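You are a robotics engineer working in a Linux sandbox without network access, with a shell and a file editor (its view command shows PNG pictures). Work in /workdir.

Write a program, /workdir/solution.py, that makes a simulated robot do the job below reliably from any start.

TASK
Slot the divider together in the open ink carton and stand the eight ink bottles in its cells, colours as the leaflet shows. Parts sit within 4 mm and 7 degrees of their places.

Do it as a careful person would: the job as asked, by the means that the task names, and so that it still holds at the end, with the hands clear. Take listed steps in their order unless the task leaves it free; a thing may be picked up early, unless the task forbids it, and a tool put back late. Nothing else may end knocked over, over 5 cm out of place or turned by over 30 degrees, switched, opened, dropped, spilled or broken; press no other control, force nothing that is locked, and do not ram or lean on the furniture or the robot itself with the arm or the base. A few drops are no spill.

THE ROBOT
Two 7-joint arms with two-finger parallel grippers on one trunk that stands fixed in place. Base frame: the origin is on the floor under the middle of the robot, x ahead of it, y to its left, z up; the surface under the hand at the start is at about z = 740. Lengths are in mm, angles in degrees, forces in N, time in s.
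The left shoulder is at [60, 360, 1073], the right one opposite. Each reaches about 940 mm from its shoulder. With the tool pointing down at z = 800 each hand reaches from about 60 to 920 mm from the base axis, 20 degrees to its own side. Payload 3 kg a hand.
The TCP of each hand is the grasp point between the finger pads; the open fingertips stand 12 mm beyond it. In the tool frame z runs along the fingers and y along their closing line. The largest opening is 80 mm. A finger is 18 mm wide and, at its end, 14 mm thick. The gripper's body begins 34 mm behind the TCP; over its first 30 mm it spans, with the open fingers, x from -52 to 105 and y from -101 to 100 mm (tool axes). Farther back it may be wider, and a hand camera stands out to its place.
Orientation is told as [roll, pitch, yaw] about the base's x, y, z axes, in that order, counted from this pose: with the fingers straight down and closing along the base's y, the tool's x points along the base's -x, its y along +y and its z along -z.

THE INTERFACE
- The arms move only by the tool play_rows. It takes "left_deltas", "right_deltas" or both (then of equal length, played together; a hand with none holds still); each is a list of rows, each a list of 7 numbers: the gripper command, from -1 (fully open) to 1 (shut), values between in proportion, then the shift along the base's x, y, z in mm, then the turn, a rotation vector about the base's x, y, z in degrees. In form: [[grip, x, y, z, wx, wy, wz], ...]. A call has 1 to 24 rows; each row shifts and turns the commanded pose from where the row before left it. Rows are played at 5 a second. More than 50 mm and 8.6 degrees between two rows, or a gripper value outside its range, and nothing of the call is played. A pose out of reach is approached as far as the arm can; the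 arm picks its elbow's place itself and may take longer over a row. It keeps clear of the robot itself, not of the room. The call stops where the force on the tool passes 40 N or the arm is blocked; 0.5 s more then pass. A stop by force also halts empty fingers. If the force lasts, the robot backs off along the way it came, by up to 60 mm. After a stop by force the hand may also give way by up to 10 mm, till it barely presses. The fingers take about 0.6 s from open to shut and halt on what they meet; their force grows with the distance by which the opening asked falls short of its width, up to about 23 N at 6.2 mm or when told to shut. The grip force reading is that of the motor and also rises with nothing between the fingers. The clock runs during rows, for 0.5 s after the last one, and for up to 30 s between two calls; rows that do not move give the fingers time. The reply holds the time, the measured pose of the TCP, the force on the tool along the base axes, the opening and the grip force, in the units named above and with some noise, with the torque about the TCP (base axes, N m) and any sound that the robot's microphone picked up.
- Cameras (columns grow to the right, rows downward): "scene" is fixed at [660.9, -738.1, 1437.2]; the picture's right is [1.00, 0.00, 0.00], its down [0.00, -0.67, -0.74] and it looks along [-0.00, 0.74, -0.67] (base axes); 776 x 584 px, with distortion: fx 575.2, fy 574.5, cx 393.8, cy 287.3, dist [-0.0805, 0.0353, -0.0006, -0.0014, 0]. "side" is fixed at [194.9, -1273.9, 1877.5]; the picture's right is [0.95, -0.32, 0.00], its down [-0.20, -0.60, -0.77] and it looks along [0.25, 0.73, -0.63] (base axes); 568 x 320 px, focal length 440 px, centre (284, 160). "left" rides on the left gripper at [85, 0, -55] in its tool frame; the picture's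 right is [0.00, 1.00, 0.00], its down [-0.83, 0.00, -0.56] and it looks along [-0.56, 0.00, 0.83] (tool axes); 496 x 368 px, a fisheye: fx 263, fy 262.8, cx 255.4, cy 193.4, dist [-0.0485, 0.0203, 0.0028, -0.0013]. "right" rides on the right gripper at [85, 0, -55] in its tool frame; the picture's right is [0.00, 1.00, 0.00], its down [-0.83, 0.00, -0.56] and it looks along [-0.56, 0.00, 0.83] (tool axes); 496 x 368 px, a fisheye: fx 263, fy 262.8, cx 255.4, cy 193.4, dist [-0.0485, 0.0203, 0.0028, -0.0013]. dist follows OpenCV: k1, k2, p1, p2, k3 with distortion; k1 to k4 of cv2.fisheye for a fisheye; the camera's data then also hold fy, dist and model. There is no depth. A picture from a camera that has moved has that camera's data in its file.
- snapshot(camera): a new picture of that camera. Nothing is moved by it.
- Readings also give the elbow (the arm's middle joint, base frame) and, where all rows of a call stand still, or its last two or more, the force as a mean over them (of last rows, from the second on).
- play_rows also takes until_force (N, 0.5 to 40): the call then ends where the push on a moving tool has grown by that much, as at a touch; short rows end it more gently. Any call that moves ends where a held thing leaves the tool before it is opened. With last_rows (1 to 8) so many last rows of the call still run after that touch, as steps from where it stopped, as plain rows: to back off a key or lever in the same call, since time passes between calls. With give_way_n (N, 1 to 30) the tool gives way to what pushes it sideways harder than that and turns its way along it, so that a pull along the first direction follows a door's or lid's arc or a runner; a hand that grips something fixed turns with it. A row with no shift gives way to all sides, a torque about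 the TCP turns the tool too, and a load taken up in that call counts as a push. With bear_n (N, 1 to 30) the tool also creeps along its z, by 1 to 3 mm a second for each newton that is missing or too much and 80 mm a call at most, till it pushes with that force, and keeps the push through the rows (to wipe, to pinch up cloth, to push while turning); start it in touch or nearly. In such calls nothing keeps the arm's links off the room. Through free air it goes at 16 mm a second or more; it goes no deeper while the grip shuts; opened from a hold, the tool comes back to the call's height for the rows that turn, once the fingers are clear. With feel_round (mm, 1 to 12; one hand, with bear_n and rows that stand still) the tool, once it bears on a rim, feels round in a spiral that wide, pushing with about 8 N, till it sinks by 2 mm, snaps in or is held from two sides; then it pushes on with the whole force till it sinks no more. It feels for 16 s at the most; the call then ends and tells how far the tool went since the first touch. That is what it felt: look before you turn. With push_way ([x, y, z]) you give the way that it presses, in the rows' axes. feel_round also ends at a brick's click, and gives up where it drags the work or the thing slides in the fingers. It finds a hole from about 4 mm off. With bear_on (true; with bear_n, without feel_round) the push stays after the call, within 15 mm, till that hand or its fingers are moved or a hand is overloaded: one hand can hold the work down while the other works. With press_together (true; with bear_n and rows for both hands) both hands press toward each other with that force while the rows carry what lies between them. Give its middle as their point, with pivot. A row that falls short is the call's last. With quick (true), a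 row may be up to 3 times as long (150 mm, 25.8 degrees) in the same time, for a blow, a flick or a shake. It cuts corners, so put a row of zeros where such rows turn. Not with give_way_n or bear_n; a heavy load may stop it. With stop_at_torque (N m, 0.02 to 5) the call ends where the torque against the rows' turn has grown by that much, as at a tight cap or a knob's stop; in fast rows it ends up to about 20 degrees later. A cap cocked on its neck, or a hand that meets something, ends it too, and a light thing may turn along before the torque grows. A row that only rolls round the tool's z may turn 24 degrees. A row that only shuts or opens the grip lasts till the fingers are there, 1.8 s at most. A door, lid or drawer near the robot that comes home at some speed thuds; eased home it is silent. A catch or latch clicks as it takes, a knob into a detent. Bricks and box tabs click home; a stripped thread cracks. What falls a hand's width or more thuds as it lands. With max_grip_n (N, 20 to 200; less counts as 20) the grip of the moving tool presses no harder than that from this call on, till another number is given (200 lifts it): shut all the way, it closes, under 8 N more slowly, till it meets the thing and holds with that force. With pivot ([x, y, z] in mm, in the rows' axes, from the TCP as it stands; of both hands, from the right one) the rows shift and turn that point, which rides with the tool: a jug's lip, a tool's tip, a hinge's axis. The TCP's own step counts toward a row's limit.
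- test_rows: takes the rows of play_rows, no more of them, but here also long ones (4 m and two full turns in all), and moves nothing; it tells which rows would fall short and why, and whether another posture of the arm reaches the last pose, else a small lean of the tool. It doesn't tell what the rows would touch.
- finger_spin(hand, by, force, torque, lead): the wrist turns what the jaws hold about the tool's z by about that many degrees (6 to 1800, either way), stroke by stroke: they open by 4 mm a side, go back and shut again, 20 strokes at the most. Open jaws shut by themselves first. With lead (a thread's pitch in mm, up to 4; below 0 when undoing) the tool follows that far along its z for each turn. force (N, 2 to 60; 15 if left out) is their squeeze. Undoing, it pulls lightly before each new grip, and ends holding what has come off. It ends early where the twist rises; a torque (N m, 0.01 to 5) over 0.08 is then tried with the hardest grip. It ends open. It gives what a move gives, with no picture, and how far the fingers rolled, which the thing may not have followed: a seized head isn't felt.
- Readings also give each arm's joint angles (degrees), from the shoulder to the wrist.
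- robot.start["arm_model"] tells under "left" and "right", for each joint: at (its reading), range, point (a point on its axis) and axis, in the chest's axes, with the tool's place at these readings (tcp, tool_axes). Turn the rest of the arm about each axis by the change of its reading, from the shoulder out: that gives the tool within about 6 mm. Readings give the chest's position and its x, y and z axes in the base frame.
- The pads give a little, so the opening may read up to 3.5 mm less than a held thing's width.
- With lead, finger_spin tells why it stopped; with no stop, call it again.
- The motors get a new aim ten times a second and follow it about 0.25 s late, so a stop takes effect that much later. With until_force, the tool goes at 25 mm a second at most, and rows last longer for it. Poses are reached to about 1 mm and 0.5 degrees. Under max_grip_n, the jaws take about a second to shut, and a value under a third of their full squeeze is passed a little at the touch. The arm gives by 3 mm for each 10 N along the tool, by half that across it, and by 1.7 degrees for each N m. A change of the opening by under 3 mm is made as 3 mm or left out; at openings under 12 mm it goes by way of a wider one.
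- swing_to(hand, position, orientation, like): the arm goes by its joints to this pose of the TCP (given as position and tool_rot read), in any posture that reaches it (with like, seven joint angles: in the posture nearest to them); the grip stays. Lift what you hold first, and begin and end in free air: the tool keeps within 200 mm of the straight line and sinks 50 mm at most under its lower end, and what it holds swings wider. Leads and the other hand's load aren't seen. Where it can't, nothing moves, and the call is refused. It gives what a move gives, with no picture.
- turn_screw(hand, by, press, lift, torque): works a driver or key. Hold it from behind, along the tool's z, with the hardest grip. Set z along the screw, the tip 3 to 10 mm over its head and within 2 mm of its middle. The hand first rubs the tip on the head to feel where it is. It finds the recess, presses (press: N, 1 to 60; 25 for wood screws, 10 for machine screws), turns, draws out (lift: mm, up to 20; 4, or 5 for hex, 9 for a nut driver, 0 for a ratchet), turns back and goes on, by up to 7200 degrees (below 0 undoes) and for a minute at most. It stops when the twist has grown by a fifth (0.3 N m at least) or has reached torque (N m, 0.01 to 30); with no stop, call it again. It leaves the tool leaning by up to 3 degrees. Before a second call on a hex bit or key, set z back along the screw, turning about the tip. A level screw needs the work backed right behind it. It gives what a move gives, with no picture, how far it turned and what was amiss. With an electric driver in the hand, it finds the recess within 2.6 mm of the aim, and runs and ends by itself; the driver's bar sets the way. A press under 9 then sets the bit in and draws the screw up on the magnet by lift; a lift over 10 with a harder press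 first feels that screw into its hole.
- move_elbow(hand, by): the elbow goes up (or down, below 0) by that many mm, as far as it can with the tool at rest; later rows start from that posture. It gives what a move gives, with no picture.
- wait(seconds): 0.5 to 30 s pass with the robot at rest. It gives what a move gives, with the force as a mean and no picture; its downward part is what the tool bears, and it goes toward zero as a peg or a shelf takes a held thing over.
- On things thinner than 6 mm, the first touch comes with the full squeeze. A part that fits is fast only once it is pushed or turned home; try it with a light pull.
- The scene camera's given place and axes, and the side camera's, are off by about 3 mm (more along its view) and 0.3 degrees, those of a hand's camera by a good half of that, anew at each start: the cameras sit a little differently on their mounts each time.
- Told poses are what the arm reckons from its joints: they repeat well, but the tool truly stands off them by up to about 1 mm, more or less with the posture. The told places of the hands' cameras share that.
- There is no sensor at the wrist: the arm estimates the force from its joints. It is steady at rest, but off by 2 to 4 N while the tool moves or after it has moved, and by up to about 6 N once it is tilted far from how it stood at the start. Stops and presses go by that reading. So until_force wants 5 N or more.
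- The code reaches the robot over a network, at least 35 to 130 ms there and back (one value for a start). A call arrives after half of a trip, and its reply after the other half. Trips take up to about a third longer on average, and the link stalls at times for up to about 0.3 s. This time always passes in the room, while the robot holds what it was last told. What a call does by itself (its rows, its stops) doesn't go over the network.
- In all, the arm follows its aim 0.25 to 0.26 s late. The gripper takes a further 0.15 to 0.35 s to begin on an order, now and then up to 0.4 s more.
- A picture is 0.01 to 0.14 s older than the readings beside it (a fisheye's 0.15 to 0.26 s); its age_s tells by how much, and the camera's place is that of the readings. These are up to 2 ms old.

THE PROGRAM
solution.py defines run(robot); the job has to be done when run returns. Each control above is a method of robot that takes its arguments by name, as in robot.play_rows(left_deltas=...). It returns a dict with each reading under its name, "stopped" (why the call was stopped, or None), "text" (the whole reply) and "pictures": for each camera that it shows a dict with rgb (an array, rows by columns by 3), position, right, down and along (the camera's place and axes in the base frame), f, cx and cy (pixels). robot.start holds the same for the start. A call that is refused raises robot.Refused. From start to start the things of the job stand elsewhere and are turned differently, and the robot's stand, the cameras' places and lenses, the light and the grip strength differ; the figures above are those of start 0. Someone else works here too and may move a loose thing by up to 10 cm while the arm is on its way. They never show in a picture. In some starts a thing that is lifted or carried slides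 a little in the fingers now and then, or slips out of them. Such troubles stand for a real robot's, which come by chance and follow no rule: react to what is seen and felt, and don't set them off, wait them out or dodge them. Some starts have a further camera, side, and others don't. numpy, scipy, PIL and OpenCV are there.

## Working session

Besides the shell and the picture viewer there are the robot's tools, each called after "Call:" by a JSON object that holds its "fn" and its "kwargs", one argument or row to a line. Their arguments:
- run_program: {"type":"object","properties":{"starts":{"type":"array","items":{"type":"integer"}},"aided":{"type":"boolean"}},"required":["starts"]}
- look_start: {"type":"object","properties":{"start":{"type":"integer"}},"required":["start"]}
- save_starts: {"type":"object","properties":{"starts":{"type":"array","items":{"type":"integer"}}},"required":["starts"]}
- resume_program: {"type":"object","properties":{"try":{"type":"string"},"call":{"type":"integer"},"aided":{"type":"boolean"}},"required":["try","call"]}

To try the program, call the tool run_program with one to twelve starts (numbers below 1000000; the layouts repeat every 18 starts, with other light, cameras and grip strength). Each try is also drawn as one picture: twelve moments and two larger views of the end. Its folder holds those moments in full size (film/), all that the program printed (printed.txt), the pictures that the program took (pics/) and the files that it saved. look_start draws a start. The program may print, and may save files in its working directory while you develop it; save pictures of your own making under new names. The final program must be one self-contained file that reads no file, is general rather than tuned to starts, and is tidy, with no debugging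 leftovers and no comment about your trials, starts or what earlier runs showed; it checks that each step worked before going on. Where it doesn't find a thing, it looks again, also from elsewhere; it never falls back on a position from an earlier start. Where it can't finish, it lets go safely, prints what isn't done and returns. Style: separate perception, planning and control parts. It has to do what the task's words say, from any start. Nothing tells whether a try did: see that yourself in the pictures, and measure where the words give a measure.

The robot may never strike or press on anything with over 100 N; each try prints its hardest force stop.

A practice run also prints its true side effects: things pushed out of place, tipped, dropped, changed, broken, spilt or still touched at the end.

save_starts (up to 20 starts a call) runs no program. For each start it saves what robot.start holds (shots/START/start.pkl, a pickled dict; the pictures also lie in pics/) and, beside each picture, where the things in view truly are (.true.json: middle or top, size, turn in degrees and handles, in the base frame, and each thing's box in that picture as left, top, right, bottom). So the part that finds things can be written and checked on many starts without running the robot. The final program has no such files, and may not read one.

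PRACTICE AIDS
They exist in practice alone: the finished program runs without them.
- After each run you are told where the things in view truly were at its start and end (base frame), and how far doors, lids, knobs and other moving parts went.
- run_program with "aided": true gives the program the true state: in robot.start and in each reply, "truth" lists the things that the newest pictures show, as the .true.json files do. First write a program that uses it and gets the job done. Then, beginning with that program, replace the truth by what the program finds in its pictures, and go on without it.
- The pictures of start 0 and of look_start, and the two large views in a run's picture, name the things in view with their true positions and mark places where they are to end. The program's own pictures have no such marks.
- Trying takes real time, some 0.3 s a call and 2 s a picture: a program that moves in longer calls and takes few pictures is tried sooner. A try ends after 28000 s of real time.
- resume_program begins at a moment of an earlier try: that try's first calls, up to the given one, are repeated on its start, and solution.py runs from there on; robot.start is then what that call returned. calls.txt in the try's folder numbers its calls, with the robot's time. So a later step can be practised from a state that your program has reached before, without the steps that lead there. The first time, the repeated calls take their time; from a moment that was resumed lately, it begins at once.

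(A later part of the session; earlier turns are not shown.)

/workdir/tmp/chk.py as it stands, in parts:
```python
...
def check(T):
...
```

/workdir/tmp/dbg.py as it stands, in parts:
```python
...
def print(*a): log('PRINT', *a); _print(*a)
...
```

Call:
{"fn": "run_program", "kwargs": {
  "starts": [1018,1019,1020,1021,1022,1023,1024,1025,1026,1027,1028,1029]
}}

```text
start 1018: the program ran to its end; ended at 454 s after 338 calls; force stops 0; side effects: none; picture: runs/039_start1018/film.png
truly, at the start (base frame, mm): open ink carton middle [543.0, 102.0, 767.0], turned 115.0 degrees; long divider strip middle [607.0, 347.0, 772.0], turned -86.0 degrees; short divider strip middle [457.0, 338.0, 772.0], turned -86.0 degrees; short divider strip middle [507.0, 341.0, 772.0], turned -86.0 degrees; short divider strip middle [557.0, 344.0, 772.0], turned -86.0 degrees; black stencil ink bottle middle [623.0, -105.0, 783.0], turned 116.0 degrees; black stencil ink bottle middle [737.0, -130.0, 783.0], turned 0.0 degrees; blue stencil ink bottle middle [493.0, -80.0, 783.0], turned -85.0 degrees; blue stencil ink bottle middle [668.0, 228.0, 783.0], turned -31.0 degrees; red stencil ink bottle middle [642.0, -404.0, 783.0], turned 153.0 degrees; red stencil ink bottle middle [538.0, -207.0, 783.0], turned 3.0 degrees; green stencil ink bottle middle [382.0, -275.0, 783.0], turned -107.0 degrees; green stencil ink bottle middle [824.0, -229.0, 783.0], turned -78.0 degrees; ink pack leaflet middle [824.0, 126.0, 873.0], turned -95.0 degrees; strip rack middle [532.0, 343.0, 751.0], turned -86.0 degrees
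truly, at the end (base frame, mm): open ink carton middle [542.0, 104.0, 767.0], turned 115.0 degrees; long divider strip middle [542.0, 104.0, 768.0], turned -65.0 degrees; short divider strip middle [542.0, 104.0, 768.0], turned 25.0 degrees; short divider strip middle [525.0, 141.0, 768.0], turned 25.0 degrees; short divider strip middle [559.0, 68.0, 768.0], turned 25.0 degrees; black stencil ink bottle middle [516.0, 114.0, 787.0], turned 155.0 degrees; black stencil ink bottle middle [586.0, 58.0, 787.0], turned 85.0 degrees; blue stencil ink bottle middle [568.0, 94.0, 787.0], turned -16.0 degrees; blue stencil ink bottle middle [499.0, 151.0, 787.0], turned -5.0 degrees; red stencil ink bottle middle [550.0, 42.0, 787.0], turned -138.0 degrees; red stencil ink bottle middle [552.0, 130.0, 787.0], turned 89.0 degrees; green stencil ink bottle middle [534.0, 167.0, 787.0], turned -68.0 degrees; green stencil ink bottle middle [534.0, 77.0, 787.0], turned -24.0 degrees; strip rack middle [532.0, 343.0, 751.0], turned -87.0 degrees
done

start 1019: the program ran to its end; ended at 460 s after 341 calls; force stops 0; side effects: none; picture: runs/039_start1019/film.png
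truly, at the start (base frame, mm): open ink carton middle [696.0, 29.0, 767.0], turned 92.0 degrees; long divider strip middle [822.0, 247.0, 772.0], turned -83.0 degrees; short divider strip middle [673.0, 228.0, 772.0], turned -83.0 degrees; short divider strip middle [723.0, 234.0, 772.0], turned -83.0 degrees; short divider strip middle [773.0, 240.0, 772.0], turned -83.0 degrees; black stencil ink bottle middle [800.0, -246.0, 783.0], turned 38.0 degrees; black stencil ink bottle middle [807.0, -61.0, 783.0], turned 53.0 degrees; blue stencil ink bottle middle [675.0, -329.0, 783.0], turned -160.0 degrees; blue stencil ink bottle middle [846.0, 0.0, 783.0], turned 110.0 degrees; red stencil ink bottle middle [796.0, -162.0, 783.0], turned -74.0 degrees; red stencil ink bottle middle [765.0, -386.0, 783.0], turned -148.0 degrees; green stencil ink bottle middle [883.0, -437.0, 783.0], turned -79.0 degrees; green stencil ink bottle middle [621.0, -446.0, 783.0], turned 20.0 degrees; strip rack middle [748.0, 237.0, 751.0], turned -83.0 degrees
truly, at the end (base frame, mm): open ink carton middle [699.0, 33.0, 767.0], turned 92.0 degrees; long divider strip middle [699.0, 33.0, 768.0], turned -88.0 degrees; short divider strip middle [699.0, 33.0, 768.0], turned 2.0 degrees; short divider strip middle [698.0, 73.0, 768.0], turned 2.0 degrees; short divider strip middle [700.0, -7.0, 768.0], turned 2.0 degrees; black stencil ink bottle middle [721.0, -26.0, 787.0], turned 100.0 degrees; black stencil ink bottle middle [679.0, 52.0, 787.0], turned 85.0 degrees; blue stencil ink bottle middle [720.0, 14.0, 787.0], turned -84.0 degrees; blue stencil ink bottle middle [677.0, 92.0, 787.0], turned 81.0 degrees; red stencil ink bottle middle [719.0, 53.0, 787.0], turned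 -12.0 degrees; red stencil ink bottle middle [682.0, -27.0, 787.0], turned -100.0 degrees; green stencil ink bottle middle [679.0, 12.0, 787.0], turned -31.0 degrees; green stencil ink bottle middle [718.0, 94.0, 787.0], turned 66.0 degrees
done

start 1020: the program ran to its end; ended at 479 s after 325 calls; force stops 0; side effects: none; picture: runs/039_start1020/film.png
truly, at the start (base frame, mm): open ink carton middle [772.0, 161.0, 767.0], turned 153.0 degrees; long divider strip middle [853.0, 410.0, 772.0], turned -73.0 degrees; short divider strip middle [709.0, 366.0, 772.0], turned -73.0 degrees; short divider strip middle [757.0, 380.0, 772.0], turned -73.0 degrees; short divider strip middle [805.0, 395.0, 772.0], turned -73.0 degrees; black stencil ink bottle middle [820.0, -334.0, 783.0], turned -54.0 degrees; black stencil ink bottle middle [777.0, -49.0, 783.0], turned 170.0 degrees; blue stencil ink bottle middle [687.0, -99.0, 783.0], turned -142.0 degrees; blue stencil ink bottle middle [526.0, -189.0, 783.0], turned 80.0 degrees; red stencil ink bottle middle [660.0, 13.0, 783.0], turned -106.0 degrees; red stencil ink bottle middle [626.0, -267.0, 783.0], turned 150.0 degrees; green stencil ink bottle middle [774.0, -114.0, 783.0], turned -70.0 degrees; green stencil ink bottle middle [549.0, -90.0, 783.0], turned -87.0 degrees; strip rack middle [781.0, 388.0, 751.0], turned -73.0 degrees
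truly, at the end (base frame, mm): open ink carton middle [774.0, 164.0, 767.0], turned 153.0 degrees; long divider strip middle [773.0, 164.0, 768.0], turned -27.0 degrees; short divider strip middle [773.0, 163.0, 768.0], turned 63.0 degrees; short divider strip middle [738.0, 181.0, 768.0], turned 63.0 degrees; short divider strip middle [809.0, 145.0, 768.0], turned 63.0 degrees; black stencil ink bottle middle [747.0, 155.0, 787.0], turned -37.0 degrees; black stencil ink bottle middle [835.0, 154.0, 787.0], turned -172.0 degrees; blue stencil ink bottle middle [801.0, 173.0, 787.0], turned -124.0 degrees; blue stencil ink bottle middle [712.0, 174.0, 787.0], turned 172.0 degrees; red stencil ink bottle middle [765.0, 190.0, 787.0], turned -90.0 degrees; red stencil ink bottle middle [818.0, 119.0, 787.0], turned -149.0 degrees; green stencil ink bottle middle [783.0, 137.0, 787.0], turned -22.0 degrees; green stencil ink bottle middle [729.0, 208.0, 787.0], turned -53.0 degrees
done

start 1021: the program ran to its end; ended at 540 s after 401 calls; force stops 0; side effects: none; picture: runs/039_start1021/film.png
truly, at the start (base frame, mm): open ink carton middle [590.0, -170.0, 767.0], turned -167.0 degrees; long divider strip middle [644.0, 119.0, 772.0], turned -111.0 degrees; short divider strip middle [504.0, 172.0, 772.0], turned -111.0 degrees; short divider strip middle [551.0, 154.0, 772.0], turned -111.0 degrees; short divider strip middle [598.0, 137.0, 772.0], turned -111.0 degrees; black stencil ink bottle middle [637.0, -503.0, 783.0], turned -112.0 degrees; black stencil ink bottle middle [603.0, -45.0, 783.0], turned 9.0 degrees; blue stencil ink bottle middle [645.0, -426.0, 783.0], turned -33.0 degrees; blue stencil ink bottle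 middle [725.0, -304.0, 783.0], turned 29.0 degrees; red stencil ink bottle middle [591.0, -288.0, 783.0], turned -172.0 degrees; red stencil ink bottle middle [443.0, -201.0, 783.0], turned 164.0 degrees; green stencil ink bottle middle [571.0, -374.0, 783.0], turned 115.0 degrees; green stencil ink bottle middle [651.0, -359.0, 783.0], turned 132.0 degrees; strip rack middle [574.0, 146.0, 751.0], turned -111.0 degrees
truly, at the end (base frame, mm): open ink carton middle [593.0, -171.0, 767.0], turned -167.0 degrees; long divider strip middle [593.0, -171.0, 768.0], turned 13.0 degrees; short divider strip middle [593.0, -171.0, 768.0], turned -77.0 degrees; short divider strip middle [632.0, -162.0, 768.0], turned -77.0 degrees; short divider strip middle [554.0, -180.0, 768.0], turned -77.0 degrees; black stencil ink bottle middle [608.0, -148.0, 787.0], turned -39.0 degrees; black stencil ink bottle middle [539.0, -204.0, 787.0], turned -8.0 degrees; blue stencil ink bottle middle [647.0, -138.0, 787.0], turned -151.0 degrees; blue stencil ink bottle middle [579.0, -195.0, 787.0], turned 43.0 degrees; red stencil ink bottle middle [615.0, -187.0, 787.0], turned -174.0 degrees; red stencil ink bottle middle [530.0, -165.0, 787.0], turned 117.0 degrees; green stencil ink bottle middle [656.0, -176.0, 787.0], turned 128.0 degrees; green stencil ink bottle middle [570.0, -157.0, 787.0], turned 100.0 degrees
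the blue bottle slipped out of the right hand
done

start 1022: the program ran to its end; ended at 479 s after 327 calls; force stops 0; side effects: none; picture: runs/039_start1022/film.png
truly, at the start (base frame, mm): open ink carton middle [645.0, -46.0, 767.0], turned -6.0 degrees; long divider strip middle [589.0, 166.0, 772.0], turned -123.0 degrees; short divider strip middle [463.0, 247.0, 772.0], turned -123.0 degrees; short divider strip middle [505.0, 220.0, 772.0], turned -123.0 degrees; short divider strip middle [547.0, 193.0, 772.0], turned -123.0 degrees; black stencil ink bottle middle [515.0, 42.0, 783.0], turned -95.0 degrees; black stencil ink bottle middle [675.0, -430.0, 783.0], turned -65.0 degrees; blue stencil ink bottle middle [900.0, -301.0, 783.0], turned -110.0 degrees; blue stencil ink bottle middle [592.0, -264.0, 783.0], turned 135.0 degrees; red stencil ink bottle middle [653.0, -528.0, 783.0], turned 12.0 degrees; red stencil ink bottle middle [703.0, -195.0, 783.0], turned 61.0 degrees; green stencil ink bottle middle [577.0, -392.0, 783.0], turned 121.0 degrees; green stencil ink bottle middle [843.0, -414.0, 783.0], turned -100.0 degrees; strip rack middle [526.0, 207.0, 751.0], turned -123.0 degrees
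truly, at the end (base frame, mm): open ink carton middle [650.0, -49.0, 767.0], turned -5.0 degrees; long divider strip middle [650.0, -49.0, 768.0], turned 175.0 degrees; short divider strip middle [649.0, -49.0, 768.0], turned 85.0 degrees; short divider strip middle [610.0, -45.0, 768.0], turned 85.0 degrees; short divider strip middle [690.0, -53.0, 768.0], turned 86.0 degrees; black stencil ink bottle middle [627.0, -66.0, 787.0], turned -101.0 degrees; black stencil ink bottle middle [710.0, -34.0, 787.0], turned -56.0 degrees; blue stencil ink bottle middle [588.0, -62.0, 787.0], turned -85.0 degrees; blue stencil ink bottle middle [672.0, -30.0, 787.0], turned 129.0 degrees; red stencil ink bottle middle [707.0, -73.0, 787.0], turned -23.0 degrees; red stencil ink bottle middle [631.0, -27.0, 787.0], turned 56.0 degrees; green stencil ink bottle middle [593.0, -23.0, 787.0], turned 146.0 degrees; green stencil ink bottle middle [668.0, -71.0, 787.0], turned -62.0 degrees
done

start 1023: the program ran to its end; ended at 452 s after 315 calls; force stops 0; side effects: none; picture: runs/039_start1023/film.png
truly, at the start (base frame, mm): open ink carton middle [647.0, -48.0, 767.0], turned -85.0 degrees; long divider strip middle [777.0, 212.0, 772.0], turned -125.0 degrees; short divider strip middle [654.0, 297.0, 772.0], turned -125.0 degrees; short divider strip middle [695.0, 269.0, 772.0], turned -125.0 degrees; short divider strip middle [736.0, 240.0, 772.0], turned -125.0 degrees; black stencil ink bottle middle [557.0, 51.0, 783.0], turned 49.0 degrees; black stencil ink bottle middle [656.0, -223.0, 783.0], turned 143.0 degrees; blue stencil ink bottle middle [779.0, -326.0, 783.0], turned -32.0 degrees; blue stencil ink bottle middle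 [780.0, -390.0, 783.0], turned -78.0 degrees; red stencil ink bottle middle [571.0, -350.0, 783.0], turned -20.0 degrees; red stencil ink bottle middle [739.0, -199.0, 783.0], turned -59.0 degrees; green stencil ink bottle middle [455.0, -53.0, 783.0], turned 133.0 degrees; green stencil ink bottle middle [799.0, -85.0, 783.0], turned 86.0 degrees; strip rack middle [715.0, 255.0, 751.0], turned -125.0 degrees
truly, at the end (base frame, mm): open ink carton middle [649.0, -49.0, 767.0], turned -85.0 degrees; long divider strip middle [649.0, -50.0, 768.0], turned 96.0 degrees; short divider strip middle [649.0, -49.0, 768.0], turned -175.0 degrees; short divider strip middle [645.0, -10.0, 768.0], turned -173.0 degrees; short divider strip middle [653.0, -89.0, 768.0], turned -175.0 degrees; black stencil ink bottle middle [628.0, -31.0, 787.0], turned 55.0 degrees; black stencil ink bottle middle [674.0, -106.0, 787.0], turned -152.0 degrees; blue stencil ink bottle middle [624.0, 7.0, 787.0], turned -27.0 degrees; blue stencil ink bottle middle [670.0, -67.0, 787.0], turned 32.0 degrees; red stencil ink bottle middle [668.0, -28.0, 787.0], turned 61.0 degrees; red stencil ink bottle middle [635.0, -111.0, 787.0], turned -25.0 degrees; green stencil ink bottle middle [663.0, 12.0, 787.0], turned 154.0 degrees; green stencil ink bottle middle [631.0, -71.0, 787.0], turned 122.0 degrees
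done

start 1024: the program ran to its end; ended at 460 s after 342 calls; force stops 0; side effects: none; picture: runs/039_start1024/film.png
truly, at the start (base frame, mm): open ink carton middle [528.0, -15.0, 767.0], turned 120.0 degrees; long divider strip middle [640.0, 228.0, 772.0], turned -70.0 degrees; short divider strip middle [499.0, 177.0, 772.0], turned -70.0 degrees; short divider strip middle [546.0, 194.0, 772.0], turned -70.0 degrees; short divider strip middle [593.0, 211.0, 772.0], turned -70.0 degrees; black stencil ink bottle middle [915.0, -260.0, 783.0], turned 101.0 degrees; black stencil ink bottle middle [731.0, -41.0, 783.0], turned -1.0 degrees; blue stencil ink bottle middle [598.0, -254.0, 783.0], turned -34.0 degrees; blue stencil ink bottle middle [865.0, 43.0, 783.0], turned 22.0 degrees; red stencil ink bottle middle [686.0, -207.0, 783.0], turned -157.0 degrees; red stencil ink bottle middle [549.0, -430.0, 783.0], turned -158.0 degrees; green stencil ink bottle middle [772.0, -250.0, 783.0], turned -57.0 degrees; green stencil ink bottle middle [826.0, -352.0, 783.0], turned 32.0 degrees; strip rack middle [570.0, 202.0, 751.0], turned -70.0 degrees
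truly, at the end (base frame, mm): open ink carton middle [533.0, -17.0, 767.0], turned 120.0 degrees; long divider strip middle [533.0, -17.0, 768.0], turned -60.0 degrees; short divider strip middle [533.0, -17.0, 768.0], turned 30.0 degrees; short divider strip middle [513.0, 18.0, 768.0], turned 30.0 degrees; short divider strip middle [553.0, -52.0, 768.0], turned 30.0 degrees; black stencil ink bottle middle [505.0, -9.0, 787.0], turned 160.0 degrees; black stencil ink bottle middle [580.0, -59.0, 787.0], turned 73.0 degrees; blue stencil ink bottle middle [560.0, -24.0, 787.0], turned 55.0 degrees; blue stencil ink bottle middle [486.0, 26.0, 787.0], turned 51.0 degrees; red stencil ink bottle middle [540.0, 10.0, 787.0], turned -66.0 degrees; red stencil ink bottle middle [546.0, -78.0, 787.0], turned -69.0 degrees; green stencil ink bottle middle [525.0, -44.0, 787.0], turned 3.0 degrees; green stencil ink bottle middle [521.0, 46.0, 787.0], turned 77.0 degrees
done

start 1025: the program ran to its end; ended at 456 s after 322 calls; force stops 0; side effects: none; picture: runs/039_start1025/film.png
truly, at the start (base frame, mm): open ink carton middle [613.0, -4.0, 767.0], turned -98.0 degrees; long divider strip middle [687.0, 191.0, 772.0], turned -108.0 degrees; short divider strip middle [544.0, 236.0, 772.0], turned -108.0 degrees; short divider strip middle [591.0, 221.0, 772.0], turned -108.0 degrees; short divider strip middle [639.0, 206.0, 772.0], turned -108.0 degrees; black stencil ink bottle middle [705.0, -422.0, 783.0], turned -1.0 degrees; black stencil ink bottle middle [733.0, -95.0, 783.0], turned 120.0 degrees; blue stencil ink bottle middle [664.0, -203.0, 783.0], turned 156.0 degrees; blue stencil ink bottle middle [790.0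, -185.0, 783.0], turned 170.0 degrees; red stencil ink bottle middle [649.0, -283.0, 783.0], turned -55.0 degrees; red stencil ink bottle middle [759.0, -295.0, 783.0], turned 151.0 degrees; green stencil ink bottle middle [516.0, -361.0, 783.0], turned 127.0 degrees; green stencil ink bottle middle [814.0, -364.0, 783.0], turned -112.0 degrees; strip rack middle [615.0, 214.0, 751.0], turned -108.0 degrees
truly, at the end (base frame, mm): open ink carton middle [614.0, -5.0, 767.0], turned -98.0 degrees; long divider strip middle [614.0, -5.0, 768.0], turned -98.0 degrees; short divider strip middle [608.0, -45.0, 768.0], turned -9.0 degrees; short divider strip middle [619.0, 34.0, 768.0], turned -9.0 degrees; short divider strip middle [614.0, -5.0, 768.0], turned -10.0 degrees; black stencil ink bottle middle [626.0, -67.0, 787.0], turned 66.0 degrees; black stencil ink bottle middle [596.0, 17.0, 787.0], turned 142.0 degrees; blue stencil ink bottle middle [631.0, -27.0, 787.0], turned -151.0 degrees; blue stencil ink bottle middle [601.0, 56.0, 787.0], turned 148.0 degrees; red stencil ink bottle middle [586.0, -62.0, 787.0], turned -18.0 degrees; red stencil ink bottle middle [637.0, 12.0, 787.0], turned -141.0 degrees; green stencil ink bottle middle [641.0, 51.0, 787.0], turned 165.0 degrees; green stencil ink bottle middle [592.0, -22.0, 787.0], turned -75.0 degrees
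done

start 1026: the program ran to its end; ended at 525 s after 337 calls; force stops 0; side effects: none; picture: runs/039_start1026/film.png
truly, at the start (base frame, mm): open ink carton middle [765.0, -24.0, 767.0], turned -1.0 degrees; long divider strip middle [679.0, 244.0, 772.0], turned -76.0 degrees; short divider strip middle [533.0, 207.0, 772.0], turned -76.0 degrees; short divider strip middle [582.0, 220.0, 772.0], turned -76.0 degrees; short divider strip middle [630.0, 232.0, 772.0], turned -76.0 degrees; black stencil ink bottle middle [693.0, -120.0, 783.0], turned 127.0 degrees; black stencil ink bottle middle [721.0, -358.0, 783.0], turned 25.0 degrees; blue stencil ink bottle middle [835.0, -258.0, 783.0], turned 118.0 degrees; blue stencil ink bottle middle [539.0, -132.0, 783.0], turned -143.0 degrees; red stencil ink bottle middle [628.0, 16.0, 783.0], turned 112.0 degrees; red stencil ink bottle middle [568.0, -399.0, 783.0], turned 51.0 degrees; green stencil ink bottle middle [658.0, -209.0, 783.0], turned -62.0 degrees; green stencil ink bottle middle [788.0, 66.0, 783.0], turned -59.0 degrees; strip rack middle [606.0, 226.0, 751.0], turned -76.0 degrees
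truly, at the end (base frame, mm): open ink carton middle [765.0, -22.0, 767.0], turned -2.0 degrees; long divider strip middle [765.0, -22.0, 768.0], turned -2.0 degrees; short divider strip middle [765.0, -22.0, 768.0], turned -92.0 degrees; short divider strip middle [725.0, -21.0, 768.0], turned -91.0 degrees; short divider strip middle [805.0, -23.0, 768.0], turned -92.0 degrees; black stencil ink bottle middle [744.0, -41.0, 787.0], turned 155.0 degrees; black stencil ink bottle middle [826.0, -4.0, 787.0], turned -142.0 degrees; blue stencil ink bottle middle [706.0, -40.0, 787.0], turned -169.0 degrees; blue stencil ink bottle middle [785.0, -4.0, 787.0], turned -159.0 degrees; red stencil ink bottle middle [824.0, -44.0, 787.0], turned 124.0 degrees; red stencil ink bottle middle [747.0, -2.0, 787.0], turned 64.0 degrees; green stencil ink bottle middle [706.0, -1.0, 787.0], turned -51.0 degrees; green stencil ink bottle middle [785.0, -42.0, 787.0], turned -76.0 degrees
done

start 1027: the program ran to its end; ended at 444 s after 324 calls; force stops 0; side effects: none; picture: runs/039_start1027/film.png
truly, at the start (base frame, mm): open ink carton middle [473.0, -111.0, 767.0], turned 48.0 degrees; long divider strip middle [763.0, 183.0, 772.0], turned -51.0 degrees; short divider strip middle [646.0, 89.0, 772.0], turned -51.0 degrees; short divider strip middle [685.0, 120.0, 772.0], turned -51.0 degrees; short divider strip middle [724.0, 152.0, 772.0], turned -51.0 degrees; black stencil ink bottle middle [769.0, -101.0, 783.0], turned -67.0 degrees; black stencil ink bottle middle [689.0, -394.0, 783.0], turned -158.0 degrees; blue stencil ink bottle middle [638.0, -245.0, 783.0], turned -8.0 degrees; blue stencil ink bottle middle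 [745.0, -183.0, 783.0], turned 90.0 degrees; red stencil ink bottle middle [650.0, -31.0, 783.0], turned -136.0 degrees; red stencil ink bottle middle [625.0, -105.0, 783.0], turned -161.0 degrees; green stencil ink bottle middle [622.0, -398.0, 783.0], turned -37.0 degrees; green stencil ink bottle middle [671.0, -177.0, 783.0], turned 25.0 degrees; strip rack middle [705.0, 136.0, 751.0], turned -51.0 degrees
truly, at the end (base frame, mm): open ink carton middle [473.0, -116.0, 767.0], turned 48.0 degrees; long divider strip middle [473.0, -116.0, 768.0], turned -132.0 degrees; short divider strip middle [472.0, -116.0, 768.0], turned -42.0 degrees; short divider strip middle [499.0, -86.0, 768.0], turned -43.0 degrees; short divider strip middle [446.0, -145.0, 768.0], turned -41.0 degrees; black stencil ink bottle middle [471.0, -88.0, 787.0], turned -78.0 degrees; black stencil ink bottle middle [448.0, -173.0, 787.0], turned -126.0 degrees; blue stencil ink bottle middle [498.0, -58.0, 787.0], turned -65.0 degrees; blue stencil ink bottle middle [474.0, -144.0, 787.0], turned 110.0 degrees; red stencil ink bottle middle [501.0, -115.0, 787.0], turned -135.0 degrees; red stencil ink bottle middle [418.0, -147.0, 787.0], turned 172.0 degrees; green stencil ink bottle middle [445.0, -118.0, 787.0], turned -34.0 degrees; green stencil ink bottle middle [528.0, -85.0, 787.0], turned 44.0 degrees
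done

start 1028: the program ran to its end; ended at 462 s after 342 calls; force stops 0; side effects: none; picture: runs/039_start1028/film.png
truly, at the start (base frame, mm): open ink carton middle [569.0, 203.0, 767.0], turned -133.0 degrees; long divider strip middle [754.0, 369.0, 772.0], turned -106.0 degrees; short divider strip middle [610.0, 412.0, 772.0], turned -106.0 degrees; short divider strip middle [658.0, 397.0, 772.0], turned -106.0 degrees; short divider strip middle [706.0, 383.0, 772.0], turned -106.0 degrees; black stencil ink bottle middle [812.0, -256.0, 783.0], turned -149.0 degrees; black stencil ink bottle middle [682.0, -180.0, 783.0], turned 154.0 degrees; blue stencil ink bottle middle [593.0, 38.0, 783.0], turned 63.0 degrees; blue stencil ink bottle middle [710.0, 19.0, 783.0], turned -139.0 degrees; red stencil ink bottle middle [654.0, -94.0, 783.0], turned -176.0 degrees; red stencil ink bottle middle [707.0, 187.0, 783.0], turned -83.0 degrees; green stencil ink bottle middle [571.0, -291.0, 783.0], turned -67.0 degrees; green stencil ink bottle middle [723.0, -244.0, 783.0], turned 103.0 degrees; strip rack middle [682.0, 390.0, 751.0], turned -106.0 degrees
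truly, at the end (base frame, mm): open ink carton middle [572.0, 204.0, 767.0], turned -133.0 degrees; long divider strip middle [572.0, 204.0, 768.0], turned -133.0 degrees; short divider strip middle [572.0, 204.0, 768.0], turned 137.0 degrees; short divider strip middle [599.0, 233.0, 768.0], turned 136.0 degrees; short divider strip middle [545.0, 175.0, 768.0], turned 137.0 degrees; black stencil ink bottle middle [571.0, 232.0, 787.0], turned -72.0 degrees; black stencil ink bottle middle [546.0, 147.0, 787.0], turned -174.0 degrees; blue stencil ink bottle middle [598.0, 262.0, 787.0], turned 50.0 degrees; blue stencil ink bottle middle [574.0, 176.0, 787.0], turned -122.0 degrees; red stencil ink bottle middle [601.0, 205.0, 787.0], turned -160.0 degrees; red stencil ink bottle middle [518.0, 174.0, 787.0], turned -66.0 degrees; green stencil ink bottle middle [544.0, 204.0, 787.0], turned 25.0 degrees; green stencil ink bottle middle [626.0, 233.0, 787.0], turned 135.0 degrees; strip rack middle [681.0, 390.0, 751.0], turned -106.0 degrees
done

start 1029: the program ran to its end; ended at 608 s after 453 calls; force stops 0; side effects: none; picture: runs/039_start1029/film.png
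truly, at the start (base frame, mm): open ink carton middle [560.0, -27.0, 767.0], turned 20.0 degrees; long divider strip middle [618.0, 306.0, 772.0], turned -73.0 degrees; short divider strip middle [474.0, 262.0, 772.0], turned -73.0 degrees; short divider strip middle [522.0, 276.0, 772.0], turned -73.0 degrees; short divider strip middle [570.0, 291.0, 772.0], turned -73.0 degrees; black stencil ink bottle middle [632.0, -412.0, 783.0], turned 126.0 degrees; black stencil ink bottle middle [466.0, -214.0, 783.0], turned -134.0 degrees; blue stencil ink bottle middle [560.0, -132.0, 783.0], turned 164.0 degrees; blue stencil ink bottle middle [446.0, -139.0, 783.0], turned -122.0 degrees; red stencil ink bottle middle [759.0, -23.0, 783.0], turned -139.0 degrees; red stencil ink bottle middle [720.0, -105.0, 783.0], turned -117.0 degrees; green stencil ink bottle middle [775.0, -304.0, 783.0], turned 97.0 degrees; green stencil ink bottle middle [350.0, -161.0, 783.0], turned -115.0 degrees; strip rack middle [546.0, 284.0, 751.0], turned -73.0 degrees
truly, at the end (base frame, mm): open ink carton middle [558.0, -29.0, 767.0], turned 20.0 degrees; long divider strip middle [558.0, -30.0, 768.0], turned 20.0 degrees; short divider strip middle [558.0, -29.0, 768.0], turned -70.0 degrees; short divider strip middle [596.0, -16.0, 768.0], turned -71.0 degrees; short divider strip middle [521.0, -43.0, 768.0], turned -70.0 degrees; black stencil ink bottle middle [571.0, -4.0, 787.0], turned -139.0 degrees; black stencil ink bottle middle [509.0, -69.0, 787.0], turned -114.0 degrees; blue stencil ink bottle middle [608.0, 10.0, 787.0], turned -131.0 degrees; blue stencil ink bottle middle [546.0, -54.0, 787.0], turned -117.0 degrees; red stencil ink bottle middle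 [495.0, -31.0, 787.0], turned 166.0 degrees; red stencil ink bottle middle [584.0, -41.0, 787.0], turned -98.0 degrees; green stencil ink bottle middle [532.0, -17.0, 787.0], turned 73.0 degrees; green stencil ink bottle middle [621.0, -28.0, 787.0], turned -111.0 degrees; strip rack middle [545.0, 284.0, 751.0], turned -73.0 degrees
the black bottle slipped out of the right hand
done
```

```bash
cd /workdir
cat > tmp/m39.py <<'E'
import sys,glob,cv2,numpy as np
from chk import check
# start: carton start xy | carton x y yaw | long, 3 shorts (x y yaw) | K K B B R R G G (x y); all reported z were 768 / 787
D="""1018 543 102|542 104 115|542 104 -65 542 104 25 525 141 25 559 68 25|516 114 586 58 568 94 499 151 550 42 552 130 534 167 534 77
1019 696 29|699 33 92|699 33 -88 699 33 2 698 73 2 700 -7 2|721 -26 679 52 720 14 677 92 719 53 682 -27 679 12 718 94
1020 772 161|774 164 153|773 164 -27 773 163 63 738 181 63 809 145 63|747 155 835 154 801 173 712 174 765 190 818 119 783 137 729 208
1021 590 -170|593 -171 -167|593 -171 13 593 -171 -77 632 -162 -77 554 -180 -77|608 -148 539 -204 647 -138 579 -195 615 -187 530 -165 656 -176 570 -157
1022 645 -46|650 -49 -5|650 -49 175 649 -49 85 610 -45 85 690 -53 86|627 -66 710 -34 588 -62 672 -30 707 -73 631 -27 593 -23 668 -71
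1023 647 -48|649 -49 -85|649 -50 96 649 -49 -175 645 -10 -173 653 -89 -175|628 -31 674 -106 624 7 670 -67 668 -28 635 -111 663 12 631 -71
1024 528 -15|533 -17 120|533 -17 -60 533 -17 30 513 18 30 553 -52 30|505 -9 580 -59 560 -24 486 26 540 10 546 -78 525 -44 521 46
1025 613 -4|614 -5 -98|614 -5 -98 608 -45 -9 619 34 -9 614 -5 -10|626 -67 596 17 631 -27 601 56 586 -62 637 12 641 51 592 -22
1026 765 -24|765 -22 -2|765 -22 -2 765 -22 -92 725 -21 -91 805 -23 -92|744 -41 826 -4 706 -40 785 -4 824 -44 747 -2 706 -1 785 -42
1027 473 -111|473 -116 48|473 -116 -132 472 -116 -42 499 -86 -43 446 -145 -41|471 -88 448 -173 498 -58 474 -144 501 -115 418 -147 445 -118 528 -85
1028 569 203|572 204 -133|572 204 -133 572 204 137 599 233 136 545 175 137|571 232 546 147 598 262 574 176 601 205 518 174 544 204 626 233
1029 560 -27|558 -29 20|558 -30 20 558 -29 -70 596 -16 -71 521 -43 -70|571 -4 509 -69 608 10 546 -54 495 -31 584 -41 532 -17 621 -28"""
ims=[]
for l in D.split('\n'):
    h,c,s,b=[np.array(p.split(),float) for p in l.split('|')]
    T=[dict(name='carton',centre=[*c[:2],767],yaw=c[2])]
    T+=[dict(name=('short' if i else 'long')+' divider',centre=[*q[:2],768],yaw=q[2]) for i,q in enumerate(s.reshape(4,3))]
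    T+=[dict(name=n+' bottle',centre=[*q,787],yaw=0) for n,q in zip(np.repeat(['black','blue','red','green'],2),b.reshape(8,2))]
    f=sorted(glob.glob(f'/workdir/runs/039_start{h[0]:.0f}/film/*.png')); A,B=cv2.imread(f[0]),cv2.imread(f[-1])
    ims.append(cv2.resize(cv2.addWeighted(A,.5,B,.5,0),(310,233),interpolation=cv2.INTER_AREA))
    print(f'{h[0]:.0f}',check(T),f'carton moved {np.linalg.norm(c[:2]-h[1:]):.0f}')
cv2.imwrite('/workdir/tmp/m1.jpg',np.vstack([np.hstack(ims[i:i+4]) for i in (0,4,8)]))
E
cd tmp; python3 m39.py; cd ..; cmp solution.py runs/039_start1029/solution.py && echo "solution.py is the file that ran"; grep -c -E "open\(|pickle|json|truth|imwrite" solution.py
```

```text
1018 OK  strips 0.8 bottles 1.7 angle 0 RGKBKBRG carton moved 2
1019 OK  strips 0.4 bottles 1.2 angle 0 RGKBKBRG carton moved 5
1020 OK  strips 1.4 bottles 1.6 angle 0 RGKBKBRG carton moved 4
1021 OK  strips 0.0 bottles 2.2 angle 0 GRBKBKGR carton moved 3
1022 OK  strips 1.0 bottles 1.8 angle 1 GRBKBKGR carton moved 6
1023 OK  strips 1.0 bottles 2.0 angle 2 GRBKBKGR carton moved 2
1024 OK  strips 0.4 bottles 1.2 angle 0 RGKBKBRG carton moved 5
1025 OK  strips 0.8 bottles 2.0 angle 2 GRBKBKGR carton moved 1
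1026 OK  strips 0.4 bottles 1.7 angle 1 GRBKBKGR carton moved 2
1027 OK  strips 1.0 bottles 1.0 angle 1 RGKBKBRG carton moved 5
1028 OK  strips 0.4 bottles 2.0 angle 1 GRBKBKGR carton moved 3
1029 OK  strips 1.0 bottles 1.2 angle 1 RGKBKBRG carton moved 3
solution.py is the file that ran
0
```

View /workdir/tmp/m1.jpg

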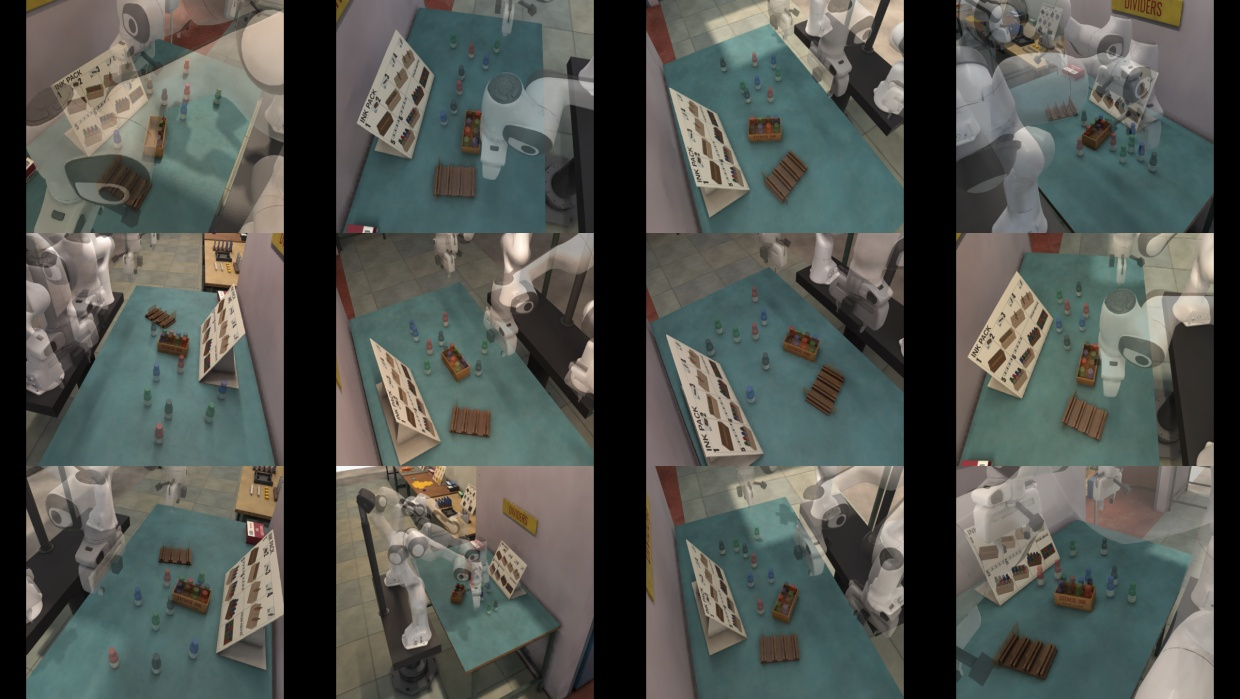

